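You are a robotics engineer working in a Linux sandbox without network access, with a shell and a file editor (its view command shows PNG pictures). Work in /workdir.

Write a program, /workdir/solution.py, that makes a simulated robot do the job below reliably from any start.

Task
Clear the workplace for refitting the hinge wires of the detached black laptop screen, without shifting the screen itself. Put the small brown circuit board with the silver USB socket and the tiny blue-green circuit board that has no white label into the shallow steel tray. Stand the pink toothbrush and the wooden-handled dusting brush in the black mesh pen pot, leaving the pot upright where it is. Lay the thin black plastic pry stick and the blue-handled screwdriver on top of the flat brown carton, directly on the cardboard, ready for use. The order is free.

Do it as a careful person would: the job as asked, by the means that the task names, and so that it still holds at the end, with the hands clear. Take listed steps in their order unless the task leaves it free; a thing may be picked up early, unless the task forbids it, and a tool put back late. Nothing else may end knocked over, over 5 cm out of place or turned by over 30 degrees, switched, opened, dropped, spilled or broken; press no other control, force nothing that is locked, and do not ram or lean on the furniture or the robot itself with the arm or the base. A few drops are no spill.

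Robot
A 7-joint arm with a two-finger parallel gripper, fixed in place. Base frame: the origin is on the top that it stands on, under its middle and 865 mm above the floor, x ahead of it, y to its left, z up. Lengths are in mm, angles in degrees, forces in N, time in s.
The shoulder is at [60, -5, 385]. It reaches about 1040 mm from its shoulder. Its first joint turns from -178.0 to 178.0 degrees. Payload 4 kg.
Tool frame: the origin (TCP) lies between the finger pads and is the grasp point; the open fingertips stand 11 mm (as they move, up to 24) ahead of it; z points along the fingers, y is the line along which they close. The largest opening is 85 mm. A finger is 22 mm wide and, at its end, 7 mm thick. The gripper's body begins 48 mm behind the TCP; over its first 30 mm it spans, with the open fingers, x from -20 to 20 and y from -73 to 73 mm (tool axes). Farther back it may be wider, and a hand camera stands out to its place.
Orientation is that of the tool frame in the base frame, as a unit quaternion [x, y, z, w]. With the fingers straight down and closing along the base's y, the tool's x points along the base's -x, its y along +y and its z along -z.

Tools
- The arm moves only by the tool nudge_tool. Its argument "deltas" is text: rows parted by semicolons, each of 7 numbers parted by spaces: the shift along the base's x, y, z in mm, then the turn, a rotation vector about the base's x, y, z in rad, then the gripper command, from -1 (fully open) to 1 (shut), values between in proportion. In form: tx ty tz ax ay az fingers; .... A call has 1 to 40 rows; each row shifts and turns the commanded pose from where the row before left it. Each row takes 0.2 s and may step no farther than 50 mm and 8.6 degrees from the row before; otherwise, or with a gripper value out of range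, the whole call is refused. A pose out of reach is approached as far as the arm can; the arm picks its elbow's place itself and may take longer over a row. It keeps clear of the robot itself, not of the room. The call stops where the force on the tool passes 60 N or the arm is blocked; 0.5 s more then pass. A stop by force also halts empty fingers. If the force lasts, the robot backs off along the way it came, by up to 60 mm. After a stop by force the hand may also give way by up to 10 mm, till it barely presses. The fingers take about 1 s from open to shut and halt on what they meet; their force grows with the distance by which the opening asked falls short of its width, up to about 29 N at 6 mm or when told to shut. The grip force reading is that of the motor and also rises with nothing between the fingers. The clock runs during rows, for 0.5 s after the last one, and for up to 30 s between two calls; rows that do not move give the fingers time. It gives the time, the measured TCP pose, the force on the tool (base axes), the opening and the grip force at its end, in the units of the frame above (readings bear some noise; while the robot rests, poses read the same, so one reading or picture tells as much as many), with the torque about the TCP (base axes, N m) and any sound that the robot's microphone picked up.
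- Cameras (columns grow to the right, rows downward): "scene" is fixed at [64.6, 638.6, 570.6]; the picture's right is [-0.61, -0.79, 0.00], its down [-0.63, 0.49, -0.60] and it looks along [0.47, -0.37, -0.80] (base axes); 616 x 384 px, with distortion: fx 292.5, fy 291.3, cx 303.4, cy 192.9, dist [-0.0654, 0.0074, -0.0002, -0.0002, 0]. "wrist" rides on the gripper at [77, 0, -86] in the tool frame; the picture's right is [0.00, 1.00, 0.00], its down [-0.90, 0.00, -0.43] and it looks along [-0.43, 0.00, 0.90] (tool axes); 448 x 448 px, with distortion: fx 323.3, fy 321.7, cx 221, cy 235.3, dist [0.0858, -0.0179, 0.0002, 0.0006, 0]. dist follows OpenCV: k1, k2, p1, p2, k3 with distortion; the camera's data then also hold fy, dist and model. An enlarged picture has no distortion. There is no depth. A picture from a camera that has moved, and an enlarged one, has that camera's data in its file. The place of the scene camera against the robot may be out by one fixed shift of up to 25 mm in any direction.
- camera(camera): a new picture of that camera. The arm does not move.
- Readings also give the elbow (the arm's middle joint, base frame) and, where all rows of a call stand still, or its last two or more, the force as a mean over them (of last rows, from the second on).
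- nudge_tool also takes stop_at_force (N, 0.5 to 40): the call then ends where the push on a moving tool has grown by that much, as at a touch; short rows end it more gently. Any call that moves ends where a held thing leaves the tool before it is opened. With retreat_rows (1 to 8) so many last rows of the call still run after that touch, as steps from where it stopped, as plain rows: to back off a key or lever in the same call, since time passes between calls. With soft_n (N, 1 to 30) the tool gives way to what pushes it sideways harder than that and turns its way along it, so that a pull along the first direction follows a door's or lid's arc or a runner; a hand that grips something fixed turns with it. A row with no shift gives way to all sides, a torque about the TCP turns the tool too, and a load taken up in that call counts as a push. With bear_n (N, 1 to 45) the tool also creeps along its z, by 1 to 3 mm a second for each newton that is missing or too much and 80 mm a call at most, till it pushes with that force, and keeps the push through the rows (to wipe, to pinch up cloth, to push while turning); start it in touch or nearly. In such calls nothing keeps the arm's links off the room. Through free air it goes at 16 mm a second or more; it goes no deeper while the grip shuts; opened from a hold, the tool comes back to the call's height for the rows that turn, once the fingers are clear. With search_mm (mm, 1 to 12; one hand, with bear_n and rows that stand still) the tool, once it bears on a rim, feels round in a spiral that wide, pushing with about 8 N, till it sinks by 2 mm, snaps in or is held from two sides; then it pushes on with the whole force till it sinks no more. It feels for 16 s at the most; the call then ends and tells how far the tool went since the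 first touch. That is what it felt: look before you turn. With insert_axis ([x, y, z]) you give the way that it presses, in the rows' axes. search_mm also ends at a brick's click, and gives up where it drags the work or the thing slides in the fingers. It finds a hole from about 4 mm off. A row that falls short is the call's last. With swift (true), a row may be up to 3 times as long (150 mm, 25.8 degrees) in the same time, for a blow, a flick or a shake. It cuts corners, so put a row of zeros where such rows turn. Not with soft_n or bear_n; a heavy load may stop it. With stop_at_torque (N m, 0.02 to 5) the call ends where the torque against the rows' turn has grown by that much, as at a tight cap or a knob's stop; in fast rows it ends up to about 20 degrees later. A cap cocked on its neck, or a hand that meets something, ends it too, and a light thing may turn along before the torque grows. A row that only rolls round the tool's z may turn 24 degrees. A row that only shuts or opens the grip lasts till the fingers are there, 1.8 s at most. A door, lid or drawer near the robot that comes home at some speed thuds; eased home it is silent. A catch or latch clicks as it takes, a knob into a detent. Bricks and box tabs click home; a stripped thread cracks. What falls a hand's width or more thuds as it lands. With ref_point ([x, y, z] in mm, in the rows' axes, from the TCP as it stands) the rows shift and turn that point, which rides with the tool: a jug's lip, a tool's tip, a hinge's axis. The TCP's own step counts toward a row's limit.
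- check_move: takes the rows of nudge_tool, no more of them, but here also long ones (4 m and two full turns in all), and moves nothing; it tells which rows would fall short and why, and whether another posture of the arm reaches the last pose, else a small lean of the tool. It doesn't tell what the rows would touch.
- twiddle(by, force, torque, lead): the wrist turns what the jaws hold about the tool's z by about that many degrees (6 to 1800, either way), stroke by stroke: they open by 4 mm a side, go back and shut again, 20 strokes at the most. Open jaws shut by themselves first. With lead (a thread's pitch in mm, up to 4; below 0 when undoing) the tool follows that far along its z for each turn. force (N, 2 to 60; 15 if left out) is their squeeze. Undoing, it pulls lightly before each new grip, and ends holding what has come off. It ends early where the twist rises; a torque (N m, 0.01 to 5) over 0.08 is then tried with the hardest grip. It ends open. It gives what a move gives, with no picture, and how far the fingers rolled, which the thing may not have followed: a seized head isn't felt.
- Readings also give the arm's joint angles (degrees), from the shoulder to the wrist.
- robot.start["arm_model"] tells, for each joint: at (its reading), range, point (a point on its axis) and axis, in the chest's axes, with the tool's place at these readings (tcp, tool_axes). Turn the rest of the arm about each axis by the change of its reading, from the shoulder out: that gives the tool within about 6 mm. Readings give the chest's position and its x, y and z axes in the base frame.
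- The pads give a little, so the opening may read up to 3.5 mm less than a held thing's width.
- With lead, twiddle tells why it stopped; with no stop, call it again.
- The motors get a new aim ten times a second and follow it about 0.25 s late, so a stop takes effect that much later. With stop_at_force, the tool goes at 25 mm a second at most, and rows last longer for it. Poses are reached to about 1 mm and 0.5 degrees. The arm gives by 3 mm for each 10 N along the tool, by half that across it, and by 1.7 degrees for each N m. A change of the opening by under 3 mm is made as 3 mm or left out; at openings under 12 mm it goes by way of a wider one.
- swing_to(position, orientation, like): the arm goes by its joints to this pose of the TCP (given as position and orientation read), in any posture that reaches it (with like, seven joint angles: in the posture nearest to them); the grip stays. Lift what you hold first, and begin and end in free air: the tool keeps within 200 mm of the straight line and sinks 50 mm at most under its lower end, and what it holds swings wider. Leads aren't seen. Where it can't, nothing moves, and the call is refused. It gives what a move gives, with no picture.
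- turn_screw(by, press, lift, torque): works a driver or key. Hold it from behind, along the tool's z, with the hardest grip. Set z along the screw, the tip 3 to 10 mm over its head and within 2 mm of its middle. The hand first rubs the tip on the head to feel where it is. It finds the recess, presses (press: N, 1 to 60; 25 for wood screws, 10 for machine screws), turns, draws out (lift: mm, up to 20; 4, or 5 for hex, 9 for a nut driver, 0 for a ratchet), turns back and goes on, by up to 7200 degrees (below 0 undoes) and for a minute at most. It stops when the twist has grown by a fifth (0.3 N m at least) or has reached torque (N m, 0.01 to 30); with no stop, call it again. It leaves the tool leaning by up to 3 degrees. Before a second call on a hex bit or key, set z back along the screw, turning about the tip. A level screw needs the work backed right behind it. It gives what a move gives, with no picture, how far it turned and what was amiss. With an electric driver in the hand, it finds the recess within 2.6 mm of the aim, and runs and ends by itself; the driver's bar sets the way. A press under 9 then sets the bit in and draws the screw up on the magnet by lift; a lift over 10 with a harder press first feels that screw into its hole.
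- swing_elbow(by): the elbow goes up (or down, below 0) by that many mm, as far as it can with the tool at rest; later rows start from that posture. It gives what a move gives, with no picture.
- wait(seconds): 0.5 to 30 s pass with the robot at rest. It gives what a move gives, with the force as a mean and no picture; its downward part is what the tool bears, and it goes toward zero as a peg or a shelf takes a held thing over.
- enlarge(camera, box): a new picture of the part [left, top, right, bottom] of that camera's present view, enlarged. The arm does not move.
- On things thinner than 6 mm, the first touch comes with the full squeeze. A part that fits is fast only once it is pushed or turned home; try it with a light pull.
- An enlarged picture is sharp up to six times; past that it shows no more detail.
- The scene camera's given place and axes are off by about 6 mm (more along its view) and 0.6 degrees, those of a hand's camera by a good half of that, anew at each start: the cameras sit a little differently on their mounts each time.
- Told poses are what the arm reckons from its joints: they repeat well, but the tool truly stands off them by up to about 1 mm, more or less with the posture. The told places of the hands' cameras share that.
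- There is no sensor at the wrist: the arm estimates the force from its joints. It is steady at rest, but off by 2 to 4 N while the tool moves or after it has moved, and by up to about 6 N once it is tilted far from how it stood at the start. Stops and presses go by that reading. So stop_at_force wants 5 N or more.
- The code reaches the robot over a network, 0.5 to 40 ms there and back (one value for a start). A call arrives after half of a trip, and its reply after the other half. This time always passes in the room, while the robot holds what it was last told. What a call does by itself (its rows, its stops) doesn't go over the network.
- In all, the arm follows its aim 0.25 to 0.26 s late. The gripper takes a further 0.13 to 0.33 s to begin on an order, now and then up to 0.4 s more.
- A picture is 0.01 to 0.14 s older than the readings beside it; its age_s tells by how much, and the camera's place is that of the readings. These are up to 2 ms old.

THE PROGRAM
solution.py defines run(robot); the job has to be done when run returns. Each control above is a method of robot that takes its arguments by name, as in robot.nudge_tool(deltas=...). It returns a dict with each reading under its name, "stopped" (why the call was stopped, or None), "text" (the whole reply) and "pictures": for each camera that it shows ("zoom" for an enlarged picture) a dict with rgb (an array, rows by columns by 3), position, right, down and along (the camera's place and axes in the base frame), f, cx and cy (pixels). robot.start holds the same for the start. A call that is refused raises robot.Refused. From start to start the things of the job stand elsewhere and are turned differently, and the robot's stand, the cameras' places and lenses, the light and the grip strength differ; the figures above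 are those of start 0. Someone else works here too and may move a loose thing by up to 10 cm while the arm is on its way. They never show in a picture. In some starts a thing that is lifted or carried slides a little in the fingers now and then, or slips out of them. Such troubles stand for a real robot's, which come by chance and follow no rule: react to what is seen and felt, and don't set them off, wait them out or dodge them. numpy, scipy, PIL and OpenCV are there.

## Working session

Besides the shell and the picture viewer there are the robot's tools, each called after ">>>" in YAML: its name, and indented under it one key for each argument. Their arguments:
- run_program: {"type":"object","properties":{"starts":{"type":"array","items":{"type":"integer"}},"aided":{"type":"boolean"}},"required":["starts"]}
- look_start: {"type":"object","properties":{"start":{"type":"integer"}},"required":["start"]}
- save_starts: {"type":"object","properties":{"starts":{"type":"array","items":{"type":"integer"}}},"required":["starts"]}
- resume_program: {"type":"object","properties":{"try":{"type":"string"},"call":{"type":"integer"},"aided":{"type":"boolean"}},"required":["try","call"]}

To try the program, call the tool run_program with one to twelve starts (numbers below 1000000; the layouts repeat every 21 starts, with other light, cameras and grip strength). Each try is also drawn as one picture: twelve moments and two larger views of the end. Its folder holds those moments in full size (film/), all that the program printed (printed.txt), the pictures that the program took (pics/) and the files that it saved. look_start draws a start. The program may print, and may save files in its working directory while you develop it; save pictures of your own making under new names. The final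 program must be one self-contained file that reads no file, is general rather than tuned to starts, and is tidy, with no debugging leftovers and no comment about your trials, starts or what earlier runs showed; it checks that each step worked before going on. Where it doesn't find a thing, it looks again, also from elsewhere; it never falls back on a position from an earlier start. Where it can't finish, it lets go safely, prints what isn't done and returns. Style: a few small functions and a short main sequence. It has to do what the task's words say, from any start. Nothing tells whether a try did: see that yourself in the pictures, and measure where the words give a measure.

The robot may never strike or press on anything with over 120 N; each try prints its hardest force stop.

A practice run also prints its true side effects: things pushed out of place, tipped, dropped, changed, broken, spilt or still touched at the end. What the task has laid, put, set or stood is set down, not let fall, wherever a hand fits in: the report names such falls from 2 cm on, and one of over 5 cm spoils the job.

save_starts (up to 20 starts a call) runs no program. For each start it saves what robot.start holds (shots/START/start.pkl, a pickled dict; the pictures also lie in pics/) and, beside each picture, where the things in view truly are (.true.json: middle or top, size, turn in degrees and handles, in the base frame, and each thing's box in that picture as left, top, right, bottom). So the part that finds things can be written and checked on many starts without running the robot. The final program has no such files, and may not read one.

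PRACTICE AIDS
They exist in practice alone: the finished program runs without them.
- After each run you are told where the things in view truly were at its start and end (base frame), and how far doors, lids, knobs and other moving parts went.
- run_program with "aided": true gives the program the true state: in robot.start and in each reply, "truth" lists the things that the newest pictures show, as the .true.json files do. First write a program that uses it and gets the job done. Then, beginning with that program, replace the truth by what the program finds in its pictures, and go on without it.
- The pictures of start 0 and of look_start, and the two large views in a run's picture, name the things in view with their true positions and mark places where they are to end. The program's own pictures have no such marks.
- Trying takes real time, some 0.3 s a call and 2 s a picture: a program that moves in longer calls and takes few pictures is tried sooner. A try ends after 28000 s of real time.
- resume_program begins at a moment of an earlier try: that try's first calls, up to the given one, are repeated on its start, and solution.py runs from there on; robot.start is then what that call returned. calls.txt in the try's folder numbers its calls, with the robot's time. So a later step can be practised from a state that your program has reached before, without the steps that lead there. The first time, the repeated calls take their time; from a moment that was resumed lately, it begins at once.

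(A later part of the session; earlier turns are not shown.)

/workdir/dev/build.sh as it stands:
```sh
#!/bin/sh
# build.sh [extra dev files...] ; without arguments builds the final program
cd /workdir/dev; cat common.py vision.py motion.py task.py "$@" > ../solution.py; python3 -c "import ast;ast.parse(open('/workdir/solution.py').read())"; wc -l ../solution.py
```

```bash
cd /workdir && cat dev/common.py dev/vision.py
```

```text
"""Clears the workplace round a detached laptop screen.

Lengths are in mm and angles in degrees, in the robot's base frame. A pose is
[x, y, z, heading, pitch, roll]: the heading is the side on which the hand's camera stands,
the pitch swings the fingers from straight down towards that side.
"""
from collections import Counter, defaultdict, namedtuple
from contextlib import suppress
from functools import partial
from itertools import combinations

import cv2
import numpy as np
from scipy.optimize import least_squares
from scipy.spatial.transform import Rotation

DESK, TRAY_FLOOR, TRAY_RIM, CARTON_TOP, SCREEN_TOP = -125.0, -121.0, -111.0, -70.0, -64.0
CARTON_HALF, SCREEN_HALF, TRAY_HALF = (216.5, 156.5), (104.0, 140.5), (46.0, 31.0)
POT_RADIUS, POT_HEIGHT, CAN_RADIUS, CAN_HEIGHT = 40.5, 98.0, 30.0, 245.0
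SHOULDER, REACH = np.array([60.0, -5.0, 385.0]), 950
CAMERA, CAMERA_AXIS, CAMERA_TILT = np.array([77.0, 0.0, -86.0]), np.array([-0.43, 0.0, 0.9]), 25.5
SHUT_TIPS = np.array([9.3, 0.0, 23.1])  # the edge of the shut fingertips that the camera sees
FLIP = Rotation.from_euler("x", 180, degrees=True)
BATCH = 4000  # places that are matched at a time

Spot = namedtuple("Spot", "xy yaw z score", defaults=[1.0])


class Trouble(Exception):
    """A step did not work."""


class Missing(Trouble):
    """A thing is nowhere to be seen."""


# ---------------------------------------------------------------- geometry

def wrap(angle):
    return (angle + 180) % 360 - 180


def unit(angle):
    return np.stack([np.cos(np.radians(angle)), np.sin(np.radians(angle))], -1)


def turned(xy, angle):
    xy = np.asarray(xy)
    return xy[..., :1] * unit(angle) + xy[..., 1:2] * unit(angle + 90)


def length(vectors):
    return np.linalg.norm(vectors, axis=-1)


def azimuth(point):
    return np.degrees(np.arctan2(point[..., 1] - SHOULDER[1], point[..., 0] - SHOULDER[0]))


def grid(*axes):
    return np.stack(np.meshgrid(*axes, indexing="ij"), -1).reshape(-1, len(axes))


def box_distance(xy, spot, half):
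    """How far the points lie outside a rectangle (below 0: inside)."""
    beyond = np.abs(turned(xy - spot.xy, -spot.yaw)) - half
    return length(np.maximum(beyond, 0)) + np.minimum(beyond.max(-1), 0)


def rotation(pose):
    return Rotation.from_euler("ZXY", pose[..., [3, 5, 4]] * [1, 1, -1], degrees=True) * FLIP


def pose_with(point, where, heading, pitch, roll=0):
    """The pose that brings a point of the tool to a place."""
    pose = np.array([0, 0, 0, heading, pitch, roll], float)
    pose[:3] = where - rotation(pose).apply(point)
    pose[3] = azimuth(pose) + wrap(heading - azimuth(pose))
    return pose


def raised(pose, by):
    return pose + [0, 0, by, 0, 0, 0]


def path_through(poses, step):
    """Poses at most one step and 8 degrees apart, on straight lines through the given ones."""
    path = [poses[0]]
    for a, b in zip(poses, poses[1:]):
        count = np.ceil(max(0.1, length((b - a)[:3]) / step, np.abs(b - a)[3:].sum() / 8))
        path += list(np.linspace(a, b, int(count) + 1)[1:])


def fingertip(opening):
    """How far the fingertips stand ahead of the TCP."""
    return float(np.interp(opening, [0, 20, 30, 42, 55, 70, 85], [24, 23.9, 23.3, 22, 19.9, 17, 12]))



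# ---------------------------------------------------------------- pictures

def ramp(value, zero, one):
    return np.clip((value - zero) / (one - zero), 0, 1)


def log_colour(rgb):
    return np.log(cv2.GaussianBlur(rgb.astype(np.float32), (0, 0), 0.7) + 10)


def colour_maps(rgb, grey, pixel):
    """Maps of the colours that tell the things apart, balanced against the room's grey."""
    red, green, blue = np.moveaxis(log_colour(rgb) - grey, -1, 0)
    light, cool = (red + green + blue) / 3, blue - green
    warm = red - green - 0.45 * cool  # unchanged by the share of violet lamp light
    teal = (ramp(warm, -0.03, -0.16) * ramp(cool, -0.38, -0.25) * ramp(warm - 0.8 * cool, -0.85, -0.6)
            * ramp(light, -0.85, -0.6))
    speck = 1 + 2 * int(3.5 / pixel)  # the small parts on a board take its colour
    return {
        "any": np.dstack([light / 0.35, warm / 0.2]),
        "light": light / 0.25,
        "shade": -light / 0.2,
        "dark": -light / 0.35,
        "streak": ramp(cv2.morphologyEx(light, cv2.MORPH_BLACKHAT, np.ones((21, 21))), 0.05, 0.25),
        "steel": ramp(light, 0, 0.4) * ramp(abs(warm), 0.25, 0.12),
        "black": ramp(light, -0.05, -0.45) * ramp(abs(warm), 0.3, 0.15),
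        "plain": ramp(abs(warm), 0.25, 0.1),
        "card": ramp(warm, 0.12, 0.2) * ramp(warm, 0.48, 0.38) * ramp(cool, 0, -0.1) * ramp(light, -0.25, 0.05),
        "wood": ramp(warm, 0.08, 0.18) * ramp(warm, 0.7, 0.55) * ramp(cool, 0.1, -0.05),
        "brown": ramp(warm, 0.08, 0.25) * ramp(warm, 1.05, 0.85) * ramp(light, 0.55, 0.2),
        "orange": ramp(warm, 0.3, 0.42) * ramp(cool, -0.05, -0.2),
        "pink": ramp(warm, 0.4, 0.65) * ramp(cool, 0.1, 0.3),
        "teal": cv2.erode(cv2.dilate(teal, np.ones((speck + 2,) * 2)), np.ones((speck,) * 2)),
        "blue": ramp(warm, -0.15, -0.45) * ramp(cool, -0.05, 0.1),
        "green": ramp(cool, -0.45, -0.65) * ramp(warm, 0.7, 0.5),
    }


class View:
    """A picture of the hand's camera; what the fingers hide reads as NaN."""

    def __init__(self, picture, pose, opening):
        self.rgb, self.pose, self.opening, self.maps = picture["rgb"], pose, opening, None
        self.told = np.array(picture["position"]), np.array([picture["right"], picture["down"], picture["along"]])
        self.f, self.centre = picture["f"], np.array([picture["cx"], picture["cy"]])
        self.position, self.axes = self.told

    def correct(self, error):
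        """Allows for the camera's error on its mount: a shift and a turn, in its own axes."""
        position, axes = self.told
        self.position = position + error[:3] @ axes
        self.axes = Rotation.from_rotvec(error[3:], degrees=True).as_matrix().T @ axes

    def pixels(self, points):
        local = (points - self.position) @ self.axes.T
        return self.centre + self.f * local[..., :2] / np.maximum(local[..., 2:], 1)

    def pixel_size(self, z):
        return (self.position[2] - z) / self.f

    def ground_points(self, pixels, z):
        rays = np.c_[(pixels - self.centre) / self.f, np.ones(len(pixels))] @ self.axes
        return self.position + rays * (z - self.position[2]) / rays[:, 2:]

    def tool_pixels(self, points):
        return self.pixels(self.pose[:3] + rotation(self.pose).apply(points))

    def develop(self, grey, error):
        self.correct(error)
        hidden = np.zeros(self.rgb.shape[:2], np.uint8)
        inner, tip = self.opening / 2 - 1, fingertip(self.opening) + 1
        pad = np.r_[grid([-12, 12], [inner, inner + 9], [tip, tip - 40]), grid([-9, 9], [inner + 18], [tip - 2])]
        links = np.r_[grid([-14, 14], [inner, inner + 24], [tip - 30]), grid([-20, 20], [0.7 * inner, 80], [-55])]
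        for part in (pad, links):
            for side in (1, -1):
                hull = cv2.convexHull(self.tool_pixels(part * [1, side, 1]).round().astype(np.int32))
                cv2.fillConvexPoly(hidden, hull, 1)
        self.maps = colour_maps(self.rgb, grey, self.pixel_size(DESK))
        for image in self.maps.values():
            image[hidden > 0] = np.nan
        return self

    def sample(self, channel, points):
        """The channel's values at an (n, m, 3) array of points."""
        pixels = self.pixels(points).astype(np.float32)
        return np.concatenate([cv2.remap(self.maps[channel], pixels[k:k + BATCH], None, cv2.INTER_LINEAR,
                                         borderValue=(np.nan,) * 4) for k in range(0, len(pixels), BATCH)])


def fingertip_pixel(opened, shut):
    """Where the shut fingertips appear, told from the same view with open fingers; None if that is unclear."""
    change = log_colour(opened.rgb) - log_colour(shut.rgb)
    change = np.minimum(np.abs(change - np.median(change[:200], axis=(0, 1))).sum(-1), 0.8)
    left, top = shut.tool_pixels(SHUT_TIPS).round().astype(int) - 60
    pattern = np.zeros((21, 49), np.float32)
    pattern[10, 9:40], pattern[11:, 9:40] = 0.5, 1
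    fit = cv2.matchTemplate(change[top:top + 120, left:left + 120], pattern, cv2.TM_CCOEFF_NORMED)
    _, score, _, corner = cv2.minMaxLoc(fit)
    return np.add(corner, [left + 24, top + 10]) if score > 0.8 else None


def shared_features(views):
    """For each two views with features in common: the views, each with its pixels of those."""
    sift, found = cv2.SIFT_create(contrastThreshold=0.015), []
    for view in views:
        visible = np.isfinite(view.maps["light"]).astype(np.uint8)
        points, marks = sift.detectAndCompute(cv2.cvtColor(view.rgb, cv2.COLOR_RGB2GRAY), visible)
        if len(points) > 1:
            found.append((view, cv2.KeyPoint_convert(points), marks))
    for (a, a_pixels, a_marks), (b, b_pixels, b_marks) in combinations(found, 2):
        pairs = np.array([(best.queryIdx, best.trainIdx) for best, second in cv2.BFMatcher().knnMatch(a_marks, b_marks, 2)
                          if best.distance < 0.7 * second.distance])
        if len(pairs) > 15:
            yield a, a_pixels[pairs[:, 0]], b, b_pixels[pairs[:, 1]]


def camera_error(views, shut, tip_pixel):
    """The error on the mount that puts the fingertips right and makes the rays to shared features meet."""
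    features = list(shared_features(views))

    def misfit(error):
        for view in (*views, shut):
            view.correct(error)
        parts = [2 * (shut.tool_pixels(SHUT_TIPS) - tip_pixel), error[:3] / 2.5, error[3:] / 0.5]
        for a, a_pixels, b, b_pixels in features:
            options = [a.ground_points(a_pixels, z) - b.ground_points(b_pixels, z) for z in (DESK, CARTON_TOP)]
            gaps = np.where(length(options[0])[:, None] < length(options[1])[:, None], *options)
            parts.append((gaps / np.hypot(2, length(gaps))[:, None]).ravel())  # wrong pairs weigh little
        return np.concatenate(parts)

    return least_squares(misfit, np.zeros(6)).x


# ---------------------------------------------------------------- what the things look like

Cue = namedtuple("Cue", "channel points normals reach", defaults=[None, 0])
Shape = namedtuple("Shape", "radius symmetry step distance sure cues")


def patch(channel, x0, x1, half, height, y=0):
    """This rectangle of the thing has the channel's colour."""
    return Cue(channel, grid(np.linspace(x0, x1, 5), y + np.linspace(-half, half, 3), [height]))


def edges(channel, height, *corners):
    """Across each line (x0, y0, x1, y1) the channel falls from its left to its right."""
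    points, normals = [], []
    for x0, y0, x1, y1 in corners:
        span = np.hypot(x1 - x0, y1 - y0)
        count = int(np.clip(span / 4, 4, 14))
        points += [(x0 + (x1 - x0) * s, y0 + (y1 - y0) * s, height) for s in (np.arange(count) + 0.5) / count]
        normals += [((y1 - y0) / span, (x0 - x1) / span, 0)] * count
    return Cue(channel, np.array(points), np.array(normals))


def sides(channel, x0, x1, half, height, y=0):
    return edges(channel, height, (x0, y - half, x1, y - half), (x1, y + half, x0, y + half))


def ends(channel, x0, x1, half, height, y=0):
    return edges(channel, height, (x1, y - half, x1, y + half), (x0, y + half, x0, y - half))


def rectangle(channel, x0, x1, half, height, y=0):
    return sides(channel, x0, x1, half, height, y), ends(channel, x0, x1, half, height, y)


def outline(x, y):
    return (-x, -y, x, -y), (x, -y, x, y), (x, y, -x, y), (-x, y, -x, -y)


def rings(channel, radius, *heights):
    """These circles round the thing's axis have the channel's colour."""
    return Cue(channel, np.array([(*radius * unit(angle), z) for z in heights for angle in range(0, 360, 12)]))


def arc(channel, radius, height):
    """The channel falls outwards across this circle."""
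    return Cue(channel, rings(channel, radius, height).points, rings(channel, 1, 0).points)


def broad(cue, reach):
    """The same cue, but comparing points farther from the edge."""
    return cue._replace(reach=reach)


SHAPES = {
    "carton": Shape(250, 180, 14, 480, 0.27, (
        Cue("card", grid(np.linspace(-205, 205, 14), np.linspace(-145, 145, 10), [0])),
        *(edges("card", 0, line) for line in outline(*CARTON_HALF)))),
    "screen": Shape(150, 180, 6, 480, 0.65, (
        patch("black", -55, 55, 100, 0), *rectangle("shade", -74, 74, 130, 0))),
    "can": Shape(30, 0, 5, 500, 0.65, (
        Cue("green", grid([-18, 18], [-18, 18], np.linspace(20, 100, 3))),
        Cue("green", grid([-18, 18], [-18, 18], np.linspace(140, 240, 3))), broad(arc("green", 28.5, 243), 3))),
    "pot": Shape(40, 0, 3, 380, 0.7, (
        rings("shade", 28, 2), rings("shade", 32, 30, 70), rings("streak", 39, 2, POT_HEIGHT), rings("plain", 36, 50),
        arc("shade", POT_RADIUS, POT_HEIGHT), broad(arc("shade", 42, 96), 5))),
    "tray": Shape(55, 180, 3, 260, 0.68, (
        patch("steel", -38, 38, 24, 4), *rectangle("light", -46, 46, 31, 5), *rectangle("any", -50, 50, 35, 13))),
    "USB board": Shape(18, 360, 2.5, 200, 0.78, (
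        patch("brown", 1, 14, 11, 1), patch("brown", -11, 0, 3.5, 1, 8), patch("plain", -14, -4.5, 4.5, 7, -5.5),
        *rectangle("any", -13.5, 16.5, 14, 1), *rectangle("any", -16.3, -2.3, 6.8, 7, -5.5))),
    "blue-green board": Shape(16, 180, 2.5, 200, 0.86, (
        patch("teal", -8, 8, 2.5, 1), *(broad(cue, 3.5) for cue in rectangle("teal", -14, 14, 5.5, 1)),
        *rectangle("any", -15, 15, 6.8, 1))),
    "dusting brush": Shape(80, 360, 4, 280, 0.75, (
        patch("orange", -83, -71, 5, 11), patch("wood", -60, 30, 5, 12), patch("plain", 42, 72, 18, 13),
        patch("black", 81, 97, 18, 9), sides("any", 38, 77, 22.7, 10), *rectangle("shade", 77, 102, 25, 10),
        sides("any", -85, -10, 10.5, 7))),
    "toothbrush": Shape(70, 360, 3, 280, 0.65, (
        patch("pink", -40, -7, 3, 10), patch("pink", 26, 56, 1, 9), patch("orange", -70, -48, 4, 12),
        sides("pink", -40, 22, 6.3, 6), sides("pink", 32, 58, 3.5, 7), ends("any", -87, 87, 4, 6),
        ends("pink", -43, 61, 2.5, 10))),
    "pry stick": Shape(70, 360, 2.5, 280, 0.78, (
        Cue("streak", grid(np.linspace(-60, 60, 12), [0], [4])), patch("plain", -60, 60, 1, 4),
        edges("dark", 3, (-70, -3, 48, -3)), edges("dark", 3, (48, 3, -70, 3)), sides("dark", -74, -58, 3, 1),
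        edges("dark", 2, (52, -2.8, 68, -1), (68, 1, 52, 2.8)), edges("dark", 1, (-75, 2, -75, -2)),
        *(broad(edges("streak", 2, (x, -np.sign(x), x, np.sign(x))), 12) for x in (-73, 73)))),
    "screwdriver": Shape(50, 360, 3, 280, 0.7, (
        patch("blue", -45, 6, 3, 9), *rectangle("blue", -50, 11.5, 5.5, 8), sides("shade", -61, -51, 5.5, 6),
        sides("any", 22, 56, 1.5, 6))),
}


# ---------------------------------------------------------------- matching

def placed(points, places):
    """A thing's points at each of the places (x, y, z, yaw)."""
    xy = places[:, None, :2] + turned(points[:, :2], places[:, None, 3])
    return np.dstack([xy, places[:, None, 2] + points[:, 2]])


def support(views, cue, places, reach, gain=1.5):
    """How well the views bear a cue out at each place, up to 1; hidden points count little."""
    if len(places) > BATCH:
        return np.concatenate([support(views, cue, places[k:k + BATCH], reach, gain) for k in range(0, len(places), BATCH)])
    if cue.normals is None:
        points = placed(cue.points, places)
        values = np.clip(np.hstack([view.sample(cue.channel, points) for view in views]), -1, 1)
    else:
        inner, outer = (placed(cue.points + side * max(reach, cue.reach) * cue.normals, places) for side in (-1, 1))
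        drop = np.hstack([view.sample(cue.channel, inner) - view.sample(cue.channel, outer) for view in views])
        values = np.tanh(gain * (length(drop) if drop.ndim == 3 else drop))
    doubt = 0.25 * np.isnan(values).sum(1) / len(views)
    return (np.nansum(values, 1) + 0.4 * doubt) / (np.isfinite(values).sum(1) + doubt)


def rate(views, shape, places, reach, gain=1.5):
    values = np.array([support(views, cue, places, reach, gain) for cue in shape.cues])
    return 0.7 * values.mean(0) + 0.3 * values.min(0)


def guesses(views, shape, ground, centre, radius, step):
    """Some distinct rough places, sought wherever the colour of the first cue shows."""
    middle = shape.cues[0].points.mean(0)
    span = np.arange(-radius - abs(middle[0]), radius + abs(middle[0]), step)
    xy = centre + grid(span, span)
    levels = [ground(xy + middle[0] * unit(angle)) for angle in range(0, 360, 90)]  # that part may overhang
    seeds = np.c_[xy, np.min(levels, 0), np.zeros(len(xy))]
    seeds = np.r_[seeds, np.c_[xy, np.max(levels, 0), np.zeros(len(xy))][np.ptp(levels, 0) > 0]]
    colours = np.hstack([view.sample(shape.cues[0].channel, seeds[:, None, :3] + [0, 0, middle[2]]) for view in views])
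    seen = np.isfinite(colours).sum(1)
    colour = np.nansum(np.clip(colours, -1, 1), 1) / np.maximum(seen, 1)
    colour[seen < min(2, len(views))] = 0
    yaws = np.arange(0, shape.symmetry or 1, np.degrees(1.5 * step / shape.radius))
    seeds = seeds[np.argsort(-colour)[:min(360000 // len(yaws), (colour > 0.3).sum())]]
    places = np.vstack([seeds + [*-turned(middle[:2], yaw), 0, yaw] for yaw in yaws])
    places = places[length(places[:, :2] - centre) < radius]
    if not len(places):
        return places
    places[:, 2], total = ground(places[:, :2]), np.zeros(len(places))
    for cue in shape.cues:
        total += support(views, cue, places, step)
        keep = total >= np.quantile(total, 0.7 if len(total) > 5000 else 0) - 0.05
        places, total = places[keep], total[keep]
    places, kept = places[np.argsort(-total)], []
    while len(places) and len(kept) < 20:
        kept.append(places[0])
        apart = length(places[:, :2] - places[0, :2]) > max(2.5 * step, shape.radius / 4)
        places = places[apart | (abs(wrap(places[:, 3] - places[0, 3])) > 30)]
    return np.array(kept)


def refine(views, shape, places):
    """Climbs from each place to where the shape's edges are sharpest; gives spots, best first."""
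    pixel = views[0].pixel_size(places[0, 2])
    moves = grid([0, -1, 1], [0, -1, 1], [0], [0, -1, 1] if shape.symmetry else [0]) * [1, 1, 0, 80 / shape.radius]
    for step in shape.step * np.repeat([1, 0.5, 0.25, 0.1], 3):
        tries = places[:, None] + step * moves
        tries[..., :2] = places[:, None, :2] + turned(step * moves[:, :2], places[:, None, 3])
        scores = rate(views, shape, tries.reshape(-1, 4), max(step, 1.2 * pixel), 0.5).reshape(len(places), -1)
        places = tries[np.arange(len(places)), scores.argmax(1)]
    scores = rate(views, shape, places, max(2 * pixel, shape.step / 2))
    return [Spot(places[k, :2], places[k, 3], places[k, 2], scores[k]) for k in np.argsort(-scores)]


def detect(views, shape, ground, centre, radius):
    """The likeliest spots of a shape near a point, best first. ground(xy) gives the height that it lies at."""
    places = guesses(views, shape, ground, centre, radius, max(shape.step, 2 * views[0].pixel_size(DESK)))
    return refine(views, shape, places) if len(places) else []


def track(view, shape, spot):
    """The best match close to where a thing was just seen."""
    xy = spot.xy + turned(grid(np.linspace(-0.4, 0.4, 5) * shape.radius, [-6, 0, 6]), spot.yaw)
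    return refine([view], shape, np.c_[xy, np.tile([spot.z, spot.yaw], (len(xy), 1))])[0]
```

```bash
cd /workdir && cat dev/motion.py
```

```text
# ---------------------------------------------------------------- how the things are gripped

# A grip: its point and turn on the thing, the opening before, the opening asked and the width then held.
Grip = namedtuple("Grip", "x y turn opening squeeze width cost pitch roll", defaults=[0, 0, 0])
# A thing: where it belongs, its size, the best pitch of the hand, the depth that the fingers get, its grips.
Thing = namedtuple("Thing", "goal size pitch bite grips")

THINGS = {
    "USB board": Thing("tray", (33, 28, 7), 12, 5, [Grip(-9.3, -5.5, t, 30, 0, 13.5) for t in (0, 90, 180, 270)]),
    "blue-green board": Thing("tray", (30, 14, 3), 12, 0.5, [
        *(Grip(0, 0, t, 40, 27, 29) for t in (90, 270)), *(Grip(0, 0, t, 24, 11, 12.9, 30) for t in (0, 180))]),
    "dusting brush": Thing("pot", (199, 51, 13), 0, 13, [Grip(48, 0, 0, 66, 0, 46.5)]),
    "toothbrush": Thing("pot", (175, 20, 15), 0, 13, [Grip(36, 0, 0, 30, 0, 12.5)]),
    "pry stick": Thing("carton", (150, 6, 5), 6, 5, [
        Grip(x, 0, t, 20, 0, 6, abs(x) / 4) for x in (0, -18, 18, -36, 36) for t in (0, 180)]),
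    "screwdriver": Thing("carton", (125, 11, 11), 6, 10, [
        Grip(x, 0, t, 25, 0, 10.5, abs(x + 18) / 4) for x in (-18, -32, -5) for t in (0, 180)]),
}


def grip_pose(thing, grip, spot, opening):
    """The pose in which the fingertips just touch the ground on either side of the thing."""
    heading, side = spot.yaw + grip.turn, np.sign(grip.pitch)
    ahead = min(11, thing.bite / 2 / max(np.tan(np.radians(abs(grip.pitch))), 1e-3))
    xy = spot.xy + turned([grip.x, grip.y], spot.yaw) - side * ahead * unit(heading)
    z = spot.z + (opening / 2 + 7) * abs(np.sin(np.radians(grip.roll)))
    return pose_with([-11 * side, 0, fingertip(opening)], [*xy, z], heading, grip.pitch, grip.roll)


def spine(thing, grip):
    """Points along a held thing, from its foot to its head, in the tool's frame."""
    pose = grip_pose(thing, grip, Spot(np.zeros(2), 0, 0), grip.width)
    points = grid(np.linspace(-0.5, 0.5, 7) * thing.size[0], [0], [thing.size[2] / 2])
    return rotation(pose).inv().apply(points - pose[:3])


def fingerprints(pose, opening):
    """Points on the ends of both fingers."""
    across = np.outer([-1, 1], opening / 2 + np.array([-1, 3.5, 8])).ravel()
    return pose[:3] + rotation(pose).apply(grid(np.linspace(-11, 11, 5), across, [fingertip(opening)]))


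# ---------------------------------------------------------------- the room

class Room:
    """Where things were last seen, and the heights and obstacles that follow from that."""

    def __init__(self):
        self.spots, self.pot_filled = {}, False

    def outside(self, name, half, xy):
        return box_distance(xy, self.spots[name], half) if name in self.spots else np.full(xy.shape[:-1], np.inf)

    def height(self, xy):
        screen, carton = self.outside("screen", SCREEN_HALF, xy), self.outside("carton", CARTON_HALF, xy)
        tray = self.outside("tray", TRAY_HALF, xy)
        return np.select([screen < 0, carton < 0, tray < 0, tray < 4],
                         [SCREEN_TOP, CARTON_TOP, TRAY_FLOOR, TRAY_RIM], DESK)

    def seat(self, name, xy):
        """The height at which a thing would lie at these points; NaN where it is not sought."""
        if name in ("carton", "screen", "can"):
            return np.full(len(xy), SCREEN_TOP if name == "screen" else CARTON_TOP)
        if name in ("pot", "tray"):
            return np.where(self.height(xy) < CARTON_TOP, DESK, np.nan)
        if name == "pry stick":  # the screen's black rim looks just like it
            return np.where(self.outside("screen", SCREEN_HALF, xy) > 8, self.height(xy), np.nan)
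        return self.height(xy)

    def posts(self):
        """The tall obstacles, as (xy, radius, top)."""
        if "can" in self.spots:
            yield self.spots["can"].xy, CAN_RADIUS, CARTON_TOP + CAN_HEIGHT
        if "pot" in self.spots:
            xy = self.spots["pot"].xy
            yield xy, POT_RADIUS + 2, DESK + POT_HEIGHT + 3
            if self.pot_filled:
                yield xy + 55 * unit(azimuth(xy)), 40, DESK + 185

    def clearance(self, points):
        xy, z = points[..., :2], points[..., 2]
        beside_carton = np.maximum(self.outside("carton", CARTON_HALF, xy) - 4, 0)
        gaps = [z - DESK + 8, np.hypot(beside_carton, np.maximum(z - CARTON_TOP, 0)) + 8]
        gaps += [np.hypot(np.maximum(length(xy - centre) - radius, 0), np.maximum(z - top, 0))
                 for centre, radius, top in self.posts()]
        return np.min(gaps, axis=0)


# ---------------------------------------------------------------- the arm

Load = namedtuple("Load", "name grip origin")


class Arm:
    """Moves the hand, keeps it clear of the room and notices when what it holds is lost."""

    def __init__(self, robot, room):
        self.robot, self.room, self.command, self.load = robot, room, -1.0, None
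        self.read(robot.start, azimuth(np.array(robot.start["position"])) + robot.start["joint angles"][6])

    def read(self, reply, heading):
        yaw, roll, pitch = (Rotation.from_quat(reply["orientation"]) * FLIP).as_euler("ZXY", degrees=True)
        self.pose = np.array([*reply["position"], heading + wrap(yaw - heading), -pitch, roll])
        self.width, self.joints, self.stopped = reply["gripper_width"], reply["joint angles"], reply.get("stopped")

    def send(self, path, **options):
        turns = rotation(path)
        rows = np.c_[np.diff(path[:, :3], axis=0), (turns[1:] * turns[:-1].inv()).as_rotvec()]
        deltas = ";".join(" ".join(f"{value:.4f}" for value in (*row, self.command)) for row in rows)
        self.read(self.robot.nudge_tool(deltas=deltas, **options), path[len(path) // 2, 3])
        name, grip, _ = self.load or (None,) * 3
        if grip and self.width < grip.width - min(5, (grip.width - grip.squeeze) / 2):
            self.load = None
            self.room.spots[name] = Spot(self.pose[:2], 0, self.room.height(self.pose[:2]))
            raise Trouble(f"the {name} slipped out")

    def fingers(self, opening):
        command = float(np.clip(1 - opening / 42.7, -1, 1))
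        if command != self.command:
            self.command = command
            self.send(np.array([self.pose, self.pose]))

    def move(self, *poses, step=40):
        path = path_through([self.pose, *poses], step)
        for k in range(1, len(path), 40):
            self.send(path[k - 1:k + 40])
            if np.abs(self.pose - path[k:k + 40][-1]).max() > 12:
                raise Trouble(f"the arm fell short ({self.stopped})")

    def feel(self, *poses, step=3, force=5):
        """Moves slowly through the poses; tells whether a touch ended that."""
        self.send(path_through([self.pose, *poses], step), stop_at_force=force)
        return bool(self.stopped)

    def margins(self, poses, opening, loaded=False):
        """How far each pose is from an obstacle or from the limits of the arm."""
        balls = [(0, 0, z, 45) for z in range(-110, -340, -45)] + [(80, 0, -95, 28)]
        for side in (-1, 1):
            balls += [(0, side * (opening / 2 + 10), 0, 12), (0, side * max(42, opening / 2 + 8), -48, 25),
                      (55, side * 28, -160, 28)]
        if loaded:
            thing = THINGS[self.load.name]
            balls += [(*point, thing.size[1] / 3) for point in spine(thing, self.load.grip)]
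        balls, axes = np.array(balls), rotation(poses).as_matrix()
        gaps = self.room.clearance(poses[:, None, :3] + np.einsum("nij,kj->nki", axes, balls[:, :3])) - balls[:, 3]
        stretch = length(poses[:, :3] - 309.5 * axes[:, :, 2] - SHOULDER)
        return np.min([gaps.min(1), 740 - stretch, stretch - 270, 170 - abs(poses[:, 3] - azimuth(poses))], axis=0)

    def choose(self, poses, costs, opening):
        """The index of the cheapest pose that is free to be reached from above."""
        poses = np.array(poses)
        margins = np.minimum(self.margins(poses, opening), self.margins(raised(poses, 40), opening))
        if margins.max() < 6:
            raise Trouble("no pose is within reach and clear")
        costs = np.array(costs) + abs(poses[:, 3] - azimuth(poses)) / 15 + np.maximum(18 - margins, 0) ** 2
        return int(np.argmin(np.where(margins < 6, np.inf, costs)))

    def spare(self, route):
        """The least room to spare on a route; near its ends, it may be as tight as they are."""
        margins = self.margins(path_through([self.pose, *route], 16), self.width, bool(self.load))
        growth = 3.0 * np.arange(len(margins))
        return (margins - np.minimum(np.minimum(margins[0] + growth, margins[-1] + growth[::-1]), 24)).min()

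    def cross_to(self, goal):
        """Goes to a pose by the lowest route that is clear."""
        routes, outward = [], np.r_[100 * unit(azimuth((self.pose + goal) / 2)), 0, 0, 0, 0]
        for height in range(-15, 340, 45):
            a, b = (raised(pose, max(height - pose[2], 0)) for pose in (self.pose, goal))
            routes += [[a, b, goal], [a, (a + b) / 2 + outward, b, goal]]
        spare = np.array([self.spare(route) for route in routes])
        if spare.max() < -24:
            raise Trouble("no route is clear")
        self.move(*routes[np.argmax(spare >= min(spare.max(), 0) - 2)])

    def travel(self, goal):
        """Goes to a pose with the elbow up; the hand swings level or back only in the arm's plane."""
        if abs(self.joints[2]) > 20:
            self.read(self.robot.swing_elbow(by=200), self.pose[3])
        for pose in (self.pose, goal):
            if pose[4] > 50:
                self.cross_to(np.r_[pose[:3], azimuth(pose), 35, 0])
        self.cross_to(goal)

    def withdraw(self):
        """Goes straight up until the hand is above everything."""
        self.move(raised(self.pose, max(300 - self.pose[2], 0)))

    def let_go(self, opening):
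        """Opens the fingers and draws them back."""
        self.load = None
        self.fingers(opening)
        self.move(raised(self.pose, 20) - np.r_[rotation(self.pose).apply([0, 0, 65]), 0, 0, 0], step=18)


# ---------------------------------------------------------------- the eye

class Eye:
    """Finds things with the hand's camera and enters them in the room."""

    SWEEPS = [(690, 490, 530), (520, 720, 450), (620, 440, 490)]  # two distances from the shoulder, and a height

    def __init__(self, arm, room):
        self.arm, self.room, self.sweeps, self.letdowns = arm, room, 0, defaultdict(list)
        self.grey, self.error, self.overview, self.view = None, np.zeros(6), [], None

    def snap(self):
        rows, columns = self.arm.robot.start["pictures"]["wrist"]["rgb"].shape[:2]
        reply = self.arm.robot.enlarge(camera="wrist", box=[0, 0, columns, rows])
        return View(reply["pictures"]["zoom"], self.arm.pose, self.arm.width)

    def survey(self):
        """Takes a zigzag row of pictures from high up, each time from elsewhere."""
        *radii, height = self.SWEEPS[self.sweeps % len(self.SWEEPS)]
        self.sweeps, views, headings = self.sweeps + 1, [], np.linspace(-33, 81, 11)
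        self.arm.fingers(85)
        for k, heading in enumerate(headings if azimuth(self.arm.pose) < headings.mean() else headings[::-1]):
            where = [*(SHOULDER[:2] + radii[k % 2] * unit(heading)), height]
            self.arm.travel(pose_with(CAMERA, where, heading, CAMERA_TILT))
            views.append(self.snap())
        if self.grey is None:
            self.grey = np.median([log_colour(view.rgb[:280]) for view in views], axis=(0, 1, 2))
        self.overview = [view.develop(self.grey, self.error) for view in views]

    def look(self, spot, distance):
        """Looks at a spot from as nearly above it as the room allows."""
        self.arm.fingers(85)
        options = grid([0, 60, 130, 220], [0, -40, 40], np.arange(-20, 25, 5))
        poses = [pose_with(CAMERA + (distance + farther) * CAMERA_AXIS, [*spot.xy, spot.z],
                           azimuth(spot.xy) + turn, CAMERA_TILT + tilt) for farther, turn, tilt in options]
        self.arm.travel(poses[self.arm.choose(poses, abs(options) @ [0.25, 0.2, 1], 85)])
        self.view = self.snap().develop(self.grey, self.error)
        return self.view

    def calibrate(self, spots):
        """Measures the camera's error, with light cardboard behind the fingertips."""
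        for spot in spots:
            opened = self.look(spot._replace(xy=spot.xy + 45 * unit(azimuth(spot.xy))), 480)
            self.arm.fingers(0)
            shut = self.snap()
            tip_pixel = fingertip_pixel(opened, shut)
            if tip_pixel is not None:
                self.error = camera_error([*self.overview, opened], shut, tip_pixel)
                self.overview = [view.develop(self.grey, self.error) for view in self.overview]
                return
        raise Trouble("the camera could not be calibrated")

    def search(self, views, name, centre=SHOULDER[:2], radius=REACH):
        return detect(views, SHAPES[name], partial(self.room.seat, name), centre, radius)

    def make_out(self, name, *region):
        """Finds a large thing in the survey, or failing that in another."""
        for attempt in range(len(self.SWEEPS)):
            if attempt or not self.overview:
                self.survey()
            spots = self.search(self.overview, name, *region)
            if spots and spots[0].score > SHAPES[name].sure:
                self.room.spots[name] = spots[0]
                return spots[0]
        raise Missing(f"the {name} was not found")

    def leads(self, name):
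        """Places worth a close look: where the thing last was, then what one survey or another suggests."""
        stale = name in self.room.spots
        if stale:
            yield self.room.spots[name]
        for fresh in (stale, True):
            if fresh:
                self.survey()
            tried = []
            for spot in self.search(self.overview, name):
                if len(tried) < 4 and spot.score > 0.42 and all(length(spot.xy - xy) > 60 for xy in tried):
                    tried.append(spot.xy)
                    yield spot

    def inspect(self, name, lead):
        """The best match in a close look at a lead."""
        view = self.look(lead, SHAPES[name].distance)
        spots = [*self.search([view], name, lead.xy, 130), track(view, SHAPES[name], lead)]
        return max(spots, key=partial(self.trust, name))

    def trust(self, name, spot):
        """A match's score, less for each time that the thing could not be taken there."""
        return spot.score - 0.04 * sum(length(spot.xy - xy) < 15 for xy in self.letdowns[name])

    def find(self, name):
        """Looks closely wherever the thing may be, until it is certain; else a fair match near its last place does."""
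        fair, trust, last = [], partial(self.trust, name), self.room.spots.get(name)
        for lead in self.leads(name):
            with suppress(Trouble):
                spot = self.inspect(name, lead)
                if trust(spot) > SHAPES[name].sure:
                    break
                if spot.score > SHAPES[name].sure - 0.12 and (not last or length(spot.xy - last.xy) < 160):
                    fair.append(spot)
        else:
            if not fair:
                raise Missing(f"the {name} was not found")
            spot = self.inspect(name, max(fair, key=trust))
        self.room.spots[name] = spot
        return spot

    def still_there(self, name):
        """Checks, from where the hand is, that a thing has stayed put, and refines its spot."""
        self.view = self.snap().develop(self.grey, self.error)
        old = self.room.spots[name]
        new = track(self.view, SHAPES[name], old)
        if new.score < SHAPES[name].sure - 0.2:
            return False
        self.room.spots[name] = new
        return length(new.xy - old.xy) < 10 and abs(new.yaw - old.yaw) < 10
```

```bash
cd /workdir && cat dev/task.py dev/harness.py dev/drops.py
```

```text
# ---------------------------------------------------------------- where to grip and where to lay

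def clutter(view, spot, prints):
    """For each set of fingerprints, the share that falls on something other than bare ground."""
    around = np.c_[spot.xy + grid(np.arange(-50, 51, 5), np.arange(-50, 51, 5)), np.full(21 * 21, spot.z)]
    bare = np.nanmedian(view.sample("any", around[None])[0], axis=0)
    return np.nan_to_num(ramp(length(view.sample("any", prints) - bare), 0.6, 1.2), nan=0.3).mean(1)


def bare_cardboard(views, carton):
    """Spots on the carton with room for a tool, best first."""
    places = grid(np.arange(-200, 201, 12), np.arange(-132, 133, 12), [CARTON_TOP], carton.yaw + np.arange(0, 180, 30))
    places[:, :2] = carton.xy + turned(places[:, :2], carton.yaw)
    near, far = (support(views, Cue("card", grid(np.linspace(-x, x, 30), np.linspace(-y, y, 9), [0])), places, 0)
                 for x, y in ((84, 20), (96, 38)))
    scores = 0.85 * near + 0.15 * far
    return [Spot(places[k, :2], places[k, 3], CARTON_TOP, scores[k]) for k in np.argsort(-scores)[:120]]


def crowding(room, name, spot, pose, opening):
    """How closely a board laid here, or the fingers, would come to the tray's wall or to another thing."""
    outline = spot.xy + turned(grid([-0.5, 0, 0.5], [-0.5, 0, 0.5]) * THINGS[name].size[:2], spot.yaw)
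    points = np.r_[outline, fingerprints(pose, opening)[:, :2]]
    gaps = [room.outside(other, np.divide(THINGS[other].size[:2], 2), points) for other in THINGS if other != name]
    return max(7 - np.min([-room.outside("tray", TRAY_HALF, points), *gaps]), 0) ** 2


# ---------------------------------------------------------------- the steps

class Worker:
    """Does and checks the steps of the job."""

    def __init__(self, robot):
        self.room = Room()
        self.arm = Arm(robot, self.room)
        self.eye = Eye(self.arm, self.room)
        self.tries, self.troubles = Counter(), (Trouble, robot.Refused)

    def explore(self):
        """Calibrates the camera and finds what things lie on and what the hand has to avoid."""
        self.arm.withdraw()
        carton = self.eye.make_out("carton")
        self.eye.calibrate(bare_cardboard(self.eye.overview, carton)[::30])
        self.eye.make_out("screen", self.eye.make_out("carton").xy, 250)
        for name in ("can", "pot"):
            with suppress(Trouble):
                self.eye.find(name)

    def find_pot(self):
        """The pot; once things stand in it, it is known by its place and its rim."""
        if "pot" in self.room.spots:
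            self.eye.look(self.room.spots["pot"], SHAPES["pot"].distance)
            if self.eye.still_there("pot"):
                return self.room.spots["pot"]
        return self.eye.find("pot")

    def plan_grip(self, name, spot):
        """The grip whose fingers find bare ground, as upright as may be and unlike those that failed."""
        thing, thin = THINGS[name], THINGS[name].bite < 2  # a thin board is only caught by a corner of the fingers
        grips = [grip._replace(opening=opening, pitch=pitch, roll=roll) for grip in thing.grips
                 for opening in (grip.opening, (grip.opening + grip.width + 2) / 2)
                 for pitch in range(-24, 43, 6) if abs(pitch) > 8 or not thin
                 for roll in ([0] if thin else [0, -8, 8, -16, 16])]
        poses = [grip_pose(thing, grip, spot, grip.opening) for grip in grips]
        prints = np.array([fingerprints(pose, grip.opening) for pose, grip in zip(poses, grips)])
        blocked = (self.room.height(prints[..., :2]) > prints[..., 2] + 1 + thing.bite / 2).any(1)
        costs = [grip.cost + 20 * self.tries[name, grip[:3]] + abs(grip.pitch - thing.pitch) + 5 * abs(grip.roll)
                 - 2 * (grip.opening - grip.width) for grip in grips]
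        costs += 100 * clutter(self.eye.view, spot, prints) + 1000 * blocked
        k = self.arm.choose(poses, costs, max(grip.opening for grip in thing.grips))
        if blocked[k]:
            raise Trouble(f"there is no room for the fingers beside the {name}")
        return grips[k]

    def close_in(self, name):
        """Brings the open fingers to just above a thing, checking on the way that it stays put."""
        for _ in range(4):
            grip = self.plan_grip(name, self.eye.find(name))
            self.arm.fingers(grip.opening)

            def pose():
                return grip_pose(THINGS[name], grip, self.room.spots[name], grip.opening)

            self.arm.travel(raised(pose(), 35))
            if self.eye.still_there(name):
                self.arm.move(raised(pose(), 15))
                if self.eye.still_there(name):
                    self.arm.move(raised(pose(), 13))
                    return grip, pose()
            self.arm.let_go(grip.opening)
        raise Trouble(f"the {name} did not stay where it was seen")

    def pick(self, name):
        arm, (grip, pose) = self.arm, self.close_in(name)
        self.tries[name, grip[:3]] += 1
        if not arm.feel(raised(pose, -9)):  # this part of the thing overhangs
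            arm.move(pose)
        if arm.pose[2] > pose[2] + 3 + THINGS[name].bite / 2:
            raise Trouble(f"something is under the fingers beside the {name}")
        if not grip.squeeze:
            arm.move(raised(arm.pose, 0.7 + fingertip(grip.width) - fingertip(grip.opening)))
        arm.fingers(grip.squeeze)
        if abs(arm.width - grip.width) > (0.7 if grip.squeeze else 3):
            arm.let_go(grip.opening)
            raise Trouble(f"the fingers missed the {name}")
        arm.load = Load(name, grip, self.room.spots[name])
        arm.move(raised(pose, 15), step=5)
        arm.move(raised(pose, 40), step=15)
        self.tries[name, grip[:3]] -= 1

    def lay(self, spots, cost, slack=7):
        """Sets the held thing down at the cheapest spot; it is released only where it has touched."""
        arm, (name, grip, _) = self.arm, self.arm.load
        opening = grip.width + 9
        options = [(spot, tilt) for spot in spots for tilt in (0, 6, -6, 12, -12)]
        poses = [grip_pose(THINGS[name], grip._replace(pitch=grip.pitch + tilt), spot, opening) for spot, tilt in options]
        k = arm.choose(poses, [cost(spot, pose, opening) + 6 * abs(tilt) for (spot, tilt), pose in zip(options, poses)], opening)
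        arm.travel(raised(poses[k], 20))
        if not arm.feel(raised(poses[k], -9)) or arm.pose[2] > poses[k][2] + slack:
            raise Trouble(f"the {name} did not come to rest where it should")
        arm.move(raised(arm.pose, 0.7))
        self.room.spots[name] = options[k][0]
        arm.let_go(opening)

    def put_in_tray(self, name):
        tray = self.eye.find("tray")
        self.pick(name)
        spots = [Spot(tray.xy + turned(xy, tray.yaw), tray.yaw + turn, TRAY_FLOOR)
                 for xy in grid([-22, -18, 18, 22], [-3, 0, 3]) for turn in range(0, 360, 30)]
        self.lay(spots, lambda spot, pose, opening: crowding(self.room, name, spot, pose, opening)
                 - length(spot.xy - tray.xy) / 2)

    def lay_on_carton(self, name):
        carton = self.room.spots["carton"]
        spots = bare_cardboard([self.eye.look(carton, SHAPES["carton"].distance)], carton)
        self.pick(name)
        origin = self.arm.load.origin
        self.lay(spots + [spot._replace(yaw=spot.yaw + 180) for spot in spots],
                 lambda spot, pose, opening: 2000 * (1 - spot.score) + length(spot.xy - origin.xy) / 20)

    def stand_in_pot(self, name):
        """Lowers a brush handle first, leaning away from the robot; the toothbrush goes beside the other."""
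        arm, pot = self.arm, self.find_pot()
        self.pick(name)
        grip, heading = arm.load.grip, azimuth(pot.xy)
        foot, side = spine(THINGS[name], grip)[0], (-1) ** self.tries[name, "pot"]
        self.tries[name, "pot"] += 1
        way = ([(-10, 0, 120, 10), (-12, 6, 70, 10), (-10, 21, 50, 10), (-10, 21, 17, 12), (-10, 21, 2, 12)]
               if name == "toothbrush" else [(-10, 0, 120, 10), (-10, 0, 75, 10), (-16, 0, 17, 22), (-16, 0, 2, 22)])
        above, *inside, bottom = [
            pose_with(foot, [*(pot.xy + turned([x, side * y], heading)), DESK + z], heading, grip.pitch + 90 - lean)
            for x, y, z, lean in way]
        arm.travel(above)
        if not arm.feel(*inside, step=5, force=8):
            arm.feel(bottom)
        if arm.pose[2] > bottom[2] + 20:
            arm.move(above, step=12)
            raise Trouble(f"the {name} did not reach the bottom of the pot")
        self.room.pot_filled = True
        arm.let_go(grip.opening)
        arm.move(raised(arm.pose, 60))

    def is_done(self, name):
        """Looks whether a thing is where it belongs."""
        goal = THINGS[name].goal
        with suppress(*self.troubles):
            if goal == "pot":
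                pot = self.find_pot()
                channel, share = ("pink", 0.025) if name == "toothbrush" else ("wood", 0.09)
                mouth = np.vstack([rings(channel, radius, POT_HEIGHT).points for radius in range(8, 37, 4)])
                return support([self.eye.view], Cue(channel, mouth), np.array([[*pot.xy, DESK, 0]]), 0)[0] > share
            if goal == "tray":
                self.eye.find("tray")
            spot = self.eye.find(name)
            ends = spot.xy + np.outer([-0.3, 0.3], THINGS[name].size[0] * unit(spot.yaw))
            return (self.room.height(ends) == (TRAY_FLOOR if goal == "tray" else CARTON_TOP)).all()
        return False

    def free_hand(self):
        """Leaves the hand empty and clear; what it still holds goes back where it came from."""
        with suppress(*self.troubles):
            if self.arm.load:
                return self.lay([self.arm.load.origin], lambda *_: 0, slack=20)
        with suppress(*self.troubles):
            if self.arm.load:
                self.arm.feel(raised(self.arm.pose, DESK - self.arm.pose[2]), step=(self.arm.pose[2] - DESK) / 39)
            self.arm.let_go(self.arm.width + 12)

    def see_to(self, name):
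        """Brings a thing to where it belongs; one that fell there is taken up again and set down."""
        goal = THINGS[name].goal
        step = {"tray": self.put_in_tray, "pot": self.stand_in_pot, "carton": self.lay_on_carton}[goal]
        for attempt in range(4):
            try:
                step(name)
                settled = True
            except Missing as trouble:
                return print(trouble)
            except self.troubles as trouble:
                print(f"{name}: {trouble}")
                self.free_hand()
                if name in self.room.spots:
                    self.eye.letdowns[name].append(self.room.spots[name].xy)
                settled = goal == "pot" or attempt >= 2
            if settled and self.is_done(name):
                return


def run(robot):
    worker, left = Worker(robot), list(THINGS)
    try:
        worker.explore()
        for _ in range(2):
            for name in left:
                worker.see_to(name)
            left = [name for name in reversed(THINGS) if not worker.is_done(name)][::-1]
            if not left:
                break
        worker.arm.withdraw()
    except worker.troubles as trouble:
        print(trouble)
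        worker.free_hand()
    print("Not done: " + ", ".join(f"the {name} is not in its place" for name in left) if left else "All done.")


# ================= development harness (not part of the final program)
import pickle, time, traceback
TN={'carton':'flat carton','can':'foam cleaner can','pot':'pen pot','tray':'steel screw tray','USB board':'brown USB socket board','blue-green board':'small green circuit board','dusting brush':'dusting brush','toothbrush':'pink toothbrush','pry stick':'plastic pry stick','screwdriver':'small cross screwdriver'}
LOG=open('log.txt','w'); PICS=[]; TRUTH={}; STATE={'tag':'','t':0}
def log(*a): LOG.write(' '.join(map(str,a))+'\n'); LOG.flush()
_print=print
def print(*a): log('PRINT',*a); _print('[%.0f]'%STATE['t'],*a)
def R0(x): return np.round(np.asarray(x,float)).astype(int).tolist()
def note_truth(reply,held=None):
    out=''
    for t in reply.get('truth') or []:
        o=TRUTH.get(t['name']); TRUTH[t['name']]=t
        if o and 'yaw' in t and 'centre' in t and t['name']!=held and length(np.subtract(t['centre'],o['centre']))>3.5: out+=' MOVED %s %s->%s yaw %s->%s tilt %s'%(t['name'],o['centre'],t['centre'],o['yaw'],t['yaw'],t.get('tilt'))
    return out
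_read=Arm.read
def read(s,reply,heading):
    _read(s,reply,heading); STATE['t']=reply['t']; held=s.load and TN[s.load.name]; extra=note_truth(reply,held)
    if held in TRUTH: t=TRUTH[held]; extra+=' rel %s yaw %.0f tilt %s'%(R0(rotation(s.pose).inv().apply(t['centre']-s.pose[:3])),wrap(t['yaw']-s.pose[3]),t.get('tilt'))
    log('   ',reply['t'],R0(s.pose),'w',s.width,reply['finger_force'],'q',R0(s.joints),(s.stopped or '')[:44],extra)
Arm.read=read
def snap(s):
    reply=s.arm.robot.enlarge(camera='wrist',box=[0,0,448,448]); e=note_truth(reply); e and log('    pic',e)
    p=dict(reply['pictures']['zoom']); p.update(pose=s.arm.pose.copy(),width=s.arm.width,tag=STATE['tag'],truth=reply.get('truth'),error=s.error,grey=s.grey,spots={k:tuple(v) for k,v in s.room.spots.items()})
    p['rgb']=cv2.imencode('.png',p['rgb'])[1]; PICS.append(p)
    return View(reply['pictures']['zoom'],s.arm.pose,s.arm.width)
Eye.snap=snap
def err(name,sp):
    t=TRUTH.get(TN.get(name))
    if not t: return ''
    sym=SHAPES[name].symmetry; return 'err %s %.1f'%(turned(sp.xy-t['centre'][:2],-t.get('yaw',0)).round(1),(sp.yaw-t['yaw']+sym/2)%sym-sym/2 if sym else 0)
def traced(cls,fn,tag=None,after=None):
    f=getattr(cls,fn)
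    def g(s,*a,**k):
        old=STATE['tag']; name=a[0] if a and isinstance(a[0],str) else ''
        if tag: STATE['tag']=tag+(':'+TN.get(name,name) if name else '')
        try: r=f(s,*a,**k)
        except Exception as e: log('!',fn,name,repr(e)); raise
        finally: STATE['tag']=old
        log(fn,name,after(s,a,r) if after else ''); return r
    setattr(cls,fn,g)
traced(Eye,'survey','survey'); traced(Eye,'calibrate','calib',lambda s,a,r:s.error.round(2)); traced(Eye,'find','look',lambda s,a,r:'%.2f %s'%(r.score,err(a[0],r)))
traced(Eye,'search',None,lambda s,a,r:'%s n%d pic%d %s'%(a[1],len(a[0]),len(PICS)-1,' '.join('%.2f@%s'%(p.score,R0(p.xy)) for p in r[:2])))
_track=track
def track(view,shape,spot): r=_track(view,shape,spot); log('track %.2f moved %s %.1f pic%d'%(r.score,turned(r.xy-spot.xy,-spot.yaw).round(1),r.yaw-spot.yaw,len(PICS)-1)); return r
traced(Eye,'still_there','hover',lambda s,a,r:'%s %s'%(r,err(a[0],s.room.spots[a[0]])))
traced(Worker,'plan_grip',None,lambda s,a,r:tuple(map(float,r))); traced(Worker,'is_done','check',lambda s,a,r:r); traced(Worker,'pick'); traced(Worker,'lay'); traced(Worker,'see_to','job'); traced(Worker,'free_hand')
_feel=Arm.feel
def feel(s,*p,**k): r=_feel(s,*p,**k); log('feel',r,'%.1f above end'%(s.pose[2]-p[-1][2])); return r
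Arm.feel=feel
_run=run
def run(robot):
    t0=time.process_time()
    try: _run(robot)
    finally: pickle.dump(PICS,open('pics.pkl','wb')); log('cpu',time.process_time()-t0)

# drop every thing once, somewhere on its way
DROPPED=set(); _move=Arm.move; RNG=np.random.default_rng()
def move(s,*poses,step=40):
    if s.load and s.load.name not in DROPPED and step==40 and length((poses[-1]-s.pose)[:3])>30 and RNG.random()<(.55 if THINGS[s.load.name].goal=='pot' and poses[-1][4]<50 else 1):
        DROPPED.add(s.load.name); path=path_through([s.pose,*poses],step); k=RNG.integers(1,min(len(path),40)); s.send(path[:k+1]); log('DROP',s.load.name,R0(s.pose))
        s.robot.nudge_tool(deltas='0 0 0 0 0 0 %.2f'%(1-(s.width+8)/42.7)); s.robot.wait(seconds=.5); s.send(np.array([s.pose,s.pose]))
    _move(s,*poses,step=step)
Arm.move=move
```

```bash
cd /workdir && dev/build.sh harness.py && ls runs | tail -30 && cat dev/sum.py dev/after.py dev/pics.py dev/pp.py && du -sh runs && df -h /workdir | tail -1
```

```text
1000 ../solution.py
018_start39
018_start40
018_start41
018_start7
019_start36
019_start39
019_start41
019_start7
020_start39
020_start41
020_start49
020_start52
020_start55
021_start42
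021_start43
021_start44
021_start46
021_start47
021_start50
021_start51
021_start53
022_start45
022_start48
022_start54
022_start56
023_start56
023_start57
023_start58
023_start59
023_start61
# one-screen summary of dev runs: python3 dev/sum.py GLOB
import sys,glob,re
for d in sorted(glob.glob('/workdir/runs/'+sys.argv[1])):
    L=open(d+'/log.txt').read().splitlines(); print('==',d.split('/')[-1],L[-1][:8]); low=[]
    for i,l in enumerate(L):
        if l.startswith(('PRINT','!','DROP')) and 'All done' not in l and not l.startswith(('! pick','! lay')): print('  ',i,l[:150])
        elif re.match(r'(still_there|is_done).* False',l): print('  ',i,l[:100],'|',L[i-1][:60])
        elif 'MOVED' in l and not re.search(r'MOVED (pink|dusting).*tilt [5-8]\d',l): print('  ',i,l.split()[0],l[l.index('MOVED'):][:170])
        elif l.startswith('survey') and i>30: print('  ',i,'resurvey')
        elif l.startswith('search') and ' n1 ' in l and not L[i+2].startswith('find'): print('  ',i,'miss',l[:110])
        elif l.startswith('find') and 'err' in l:
            e=[float(x) for x in re.findall(r'-?\d+\.\d*',l[l.index('err'):])]
            if max(abs(e[0])/2,abs(e[1]))>4 or abs(e[2])>4: print('  ',i,l)
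# after.py RUN WORD N: the N notable log lines after the drop of a thing
import sys,re
L=open('/workdir/runs/'+sys.argv[1]+'/log.txt').read().splitlines(); i=next(i for i,l in enumerate(L) if re.search(sys.argv[2],l)); n=0
for l in L[i:]:
    if l.startswith('  '):
        if 'MOVED' not in l: continue
        l=l[l.index('MOVED'):]
    if l.startswith(('! pick','free_hand','PRINT','survey')): continue
    print('  ',l[:125].replace('.0,',',').replace('.0]',']').replace('blue-green board','teal')); n+=1
    if n>=int(sys.argv[3]): break
# pics.py RUN:i,j RUN:k ... : raw pictures
import sys,pickle,cv2; sys.path.insert(0,'/workdir/dev')
from m import montage
ims=[];lab=[]
for a in sys.argv[1:]:
    run,I=a.split(':'); P=pickle.load(open('/workdir/runs/%s/pics.pkl'%run,'rb'))
    for i in map(int,I.split(',')): ims.append(cv2.imdecode(P[i]['rgb'],1)[...,::-1].copy()); lab.append('%s %d'%(run[9:],i))
montage(ims,4,'/workdir/dev/o1.png',.88,lab)
# pp.py RUN name i,j,k : draws the best match of a shape in the given close pictures
import sys; sys.path.insert(0,'/workdir/dev')
from ev import *
np.set_printoptions(suppress=True,linewidth=200)
R=Run('/workdir/runs/'+sys.argv[1]); name=sys.argv[2]; ims=[]
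for i in map(int,sys.argv[3].split(',')):
    v=R.view(i); c=(v.position+v.axes[2]*(v.position[2]+100)/-v.axes[2][2])[:2]
    L=detect([v],SHAPES[name],R.ground(name,i),c,130)
    print(i,[(round(float(s.score),2),s.xy.round().tolist()) for s in L[:3]],cues([v],name,L[0]) if L else '')
    ims+=[cv2.resize(v.rgb[...,::-1],None,fx=2,fy=2)]+([draw(v,name,L[0])] if L else [])
montage(ims,4,'/workdir/dev/o1.png',float(sys.argv[4]) if len(sys.argv)>4 else .45)
2.6G	runs
/dev/vda        252G  4.1G   78G   6% /
```

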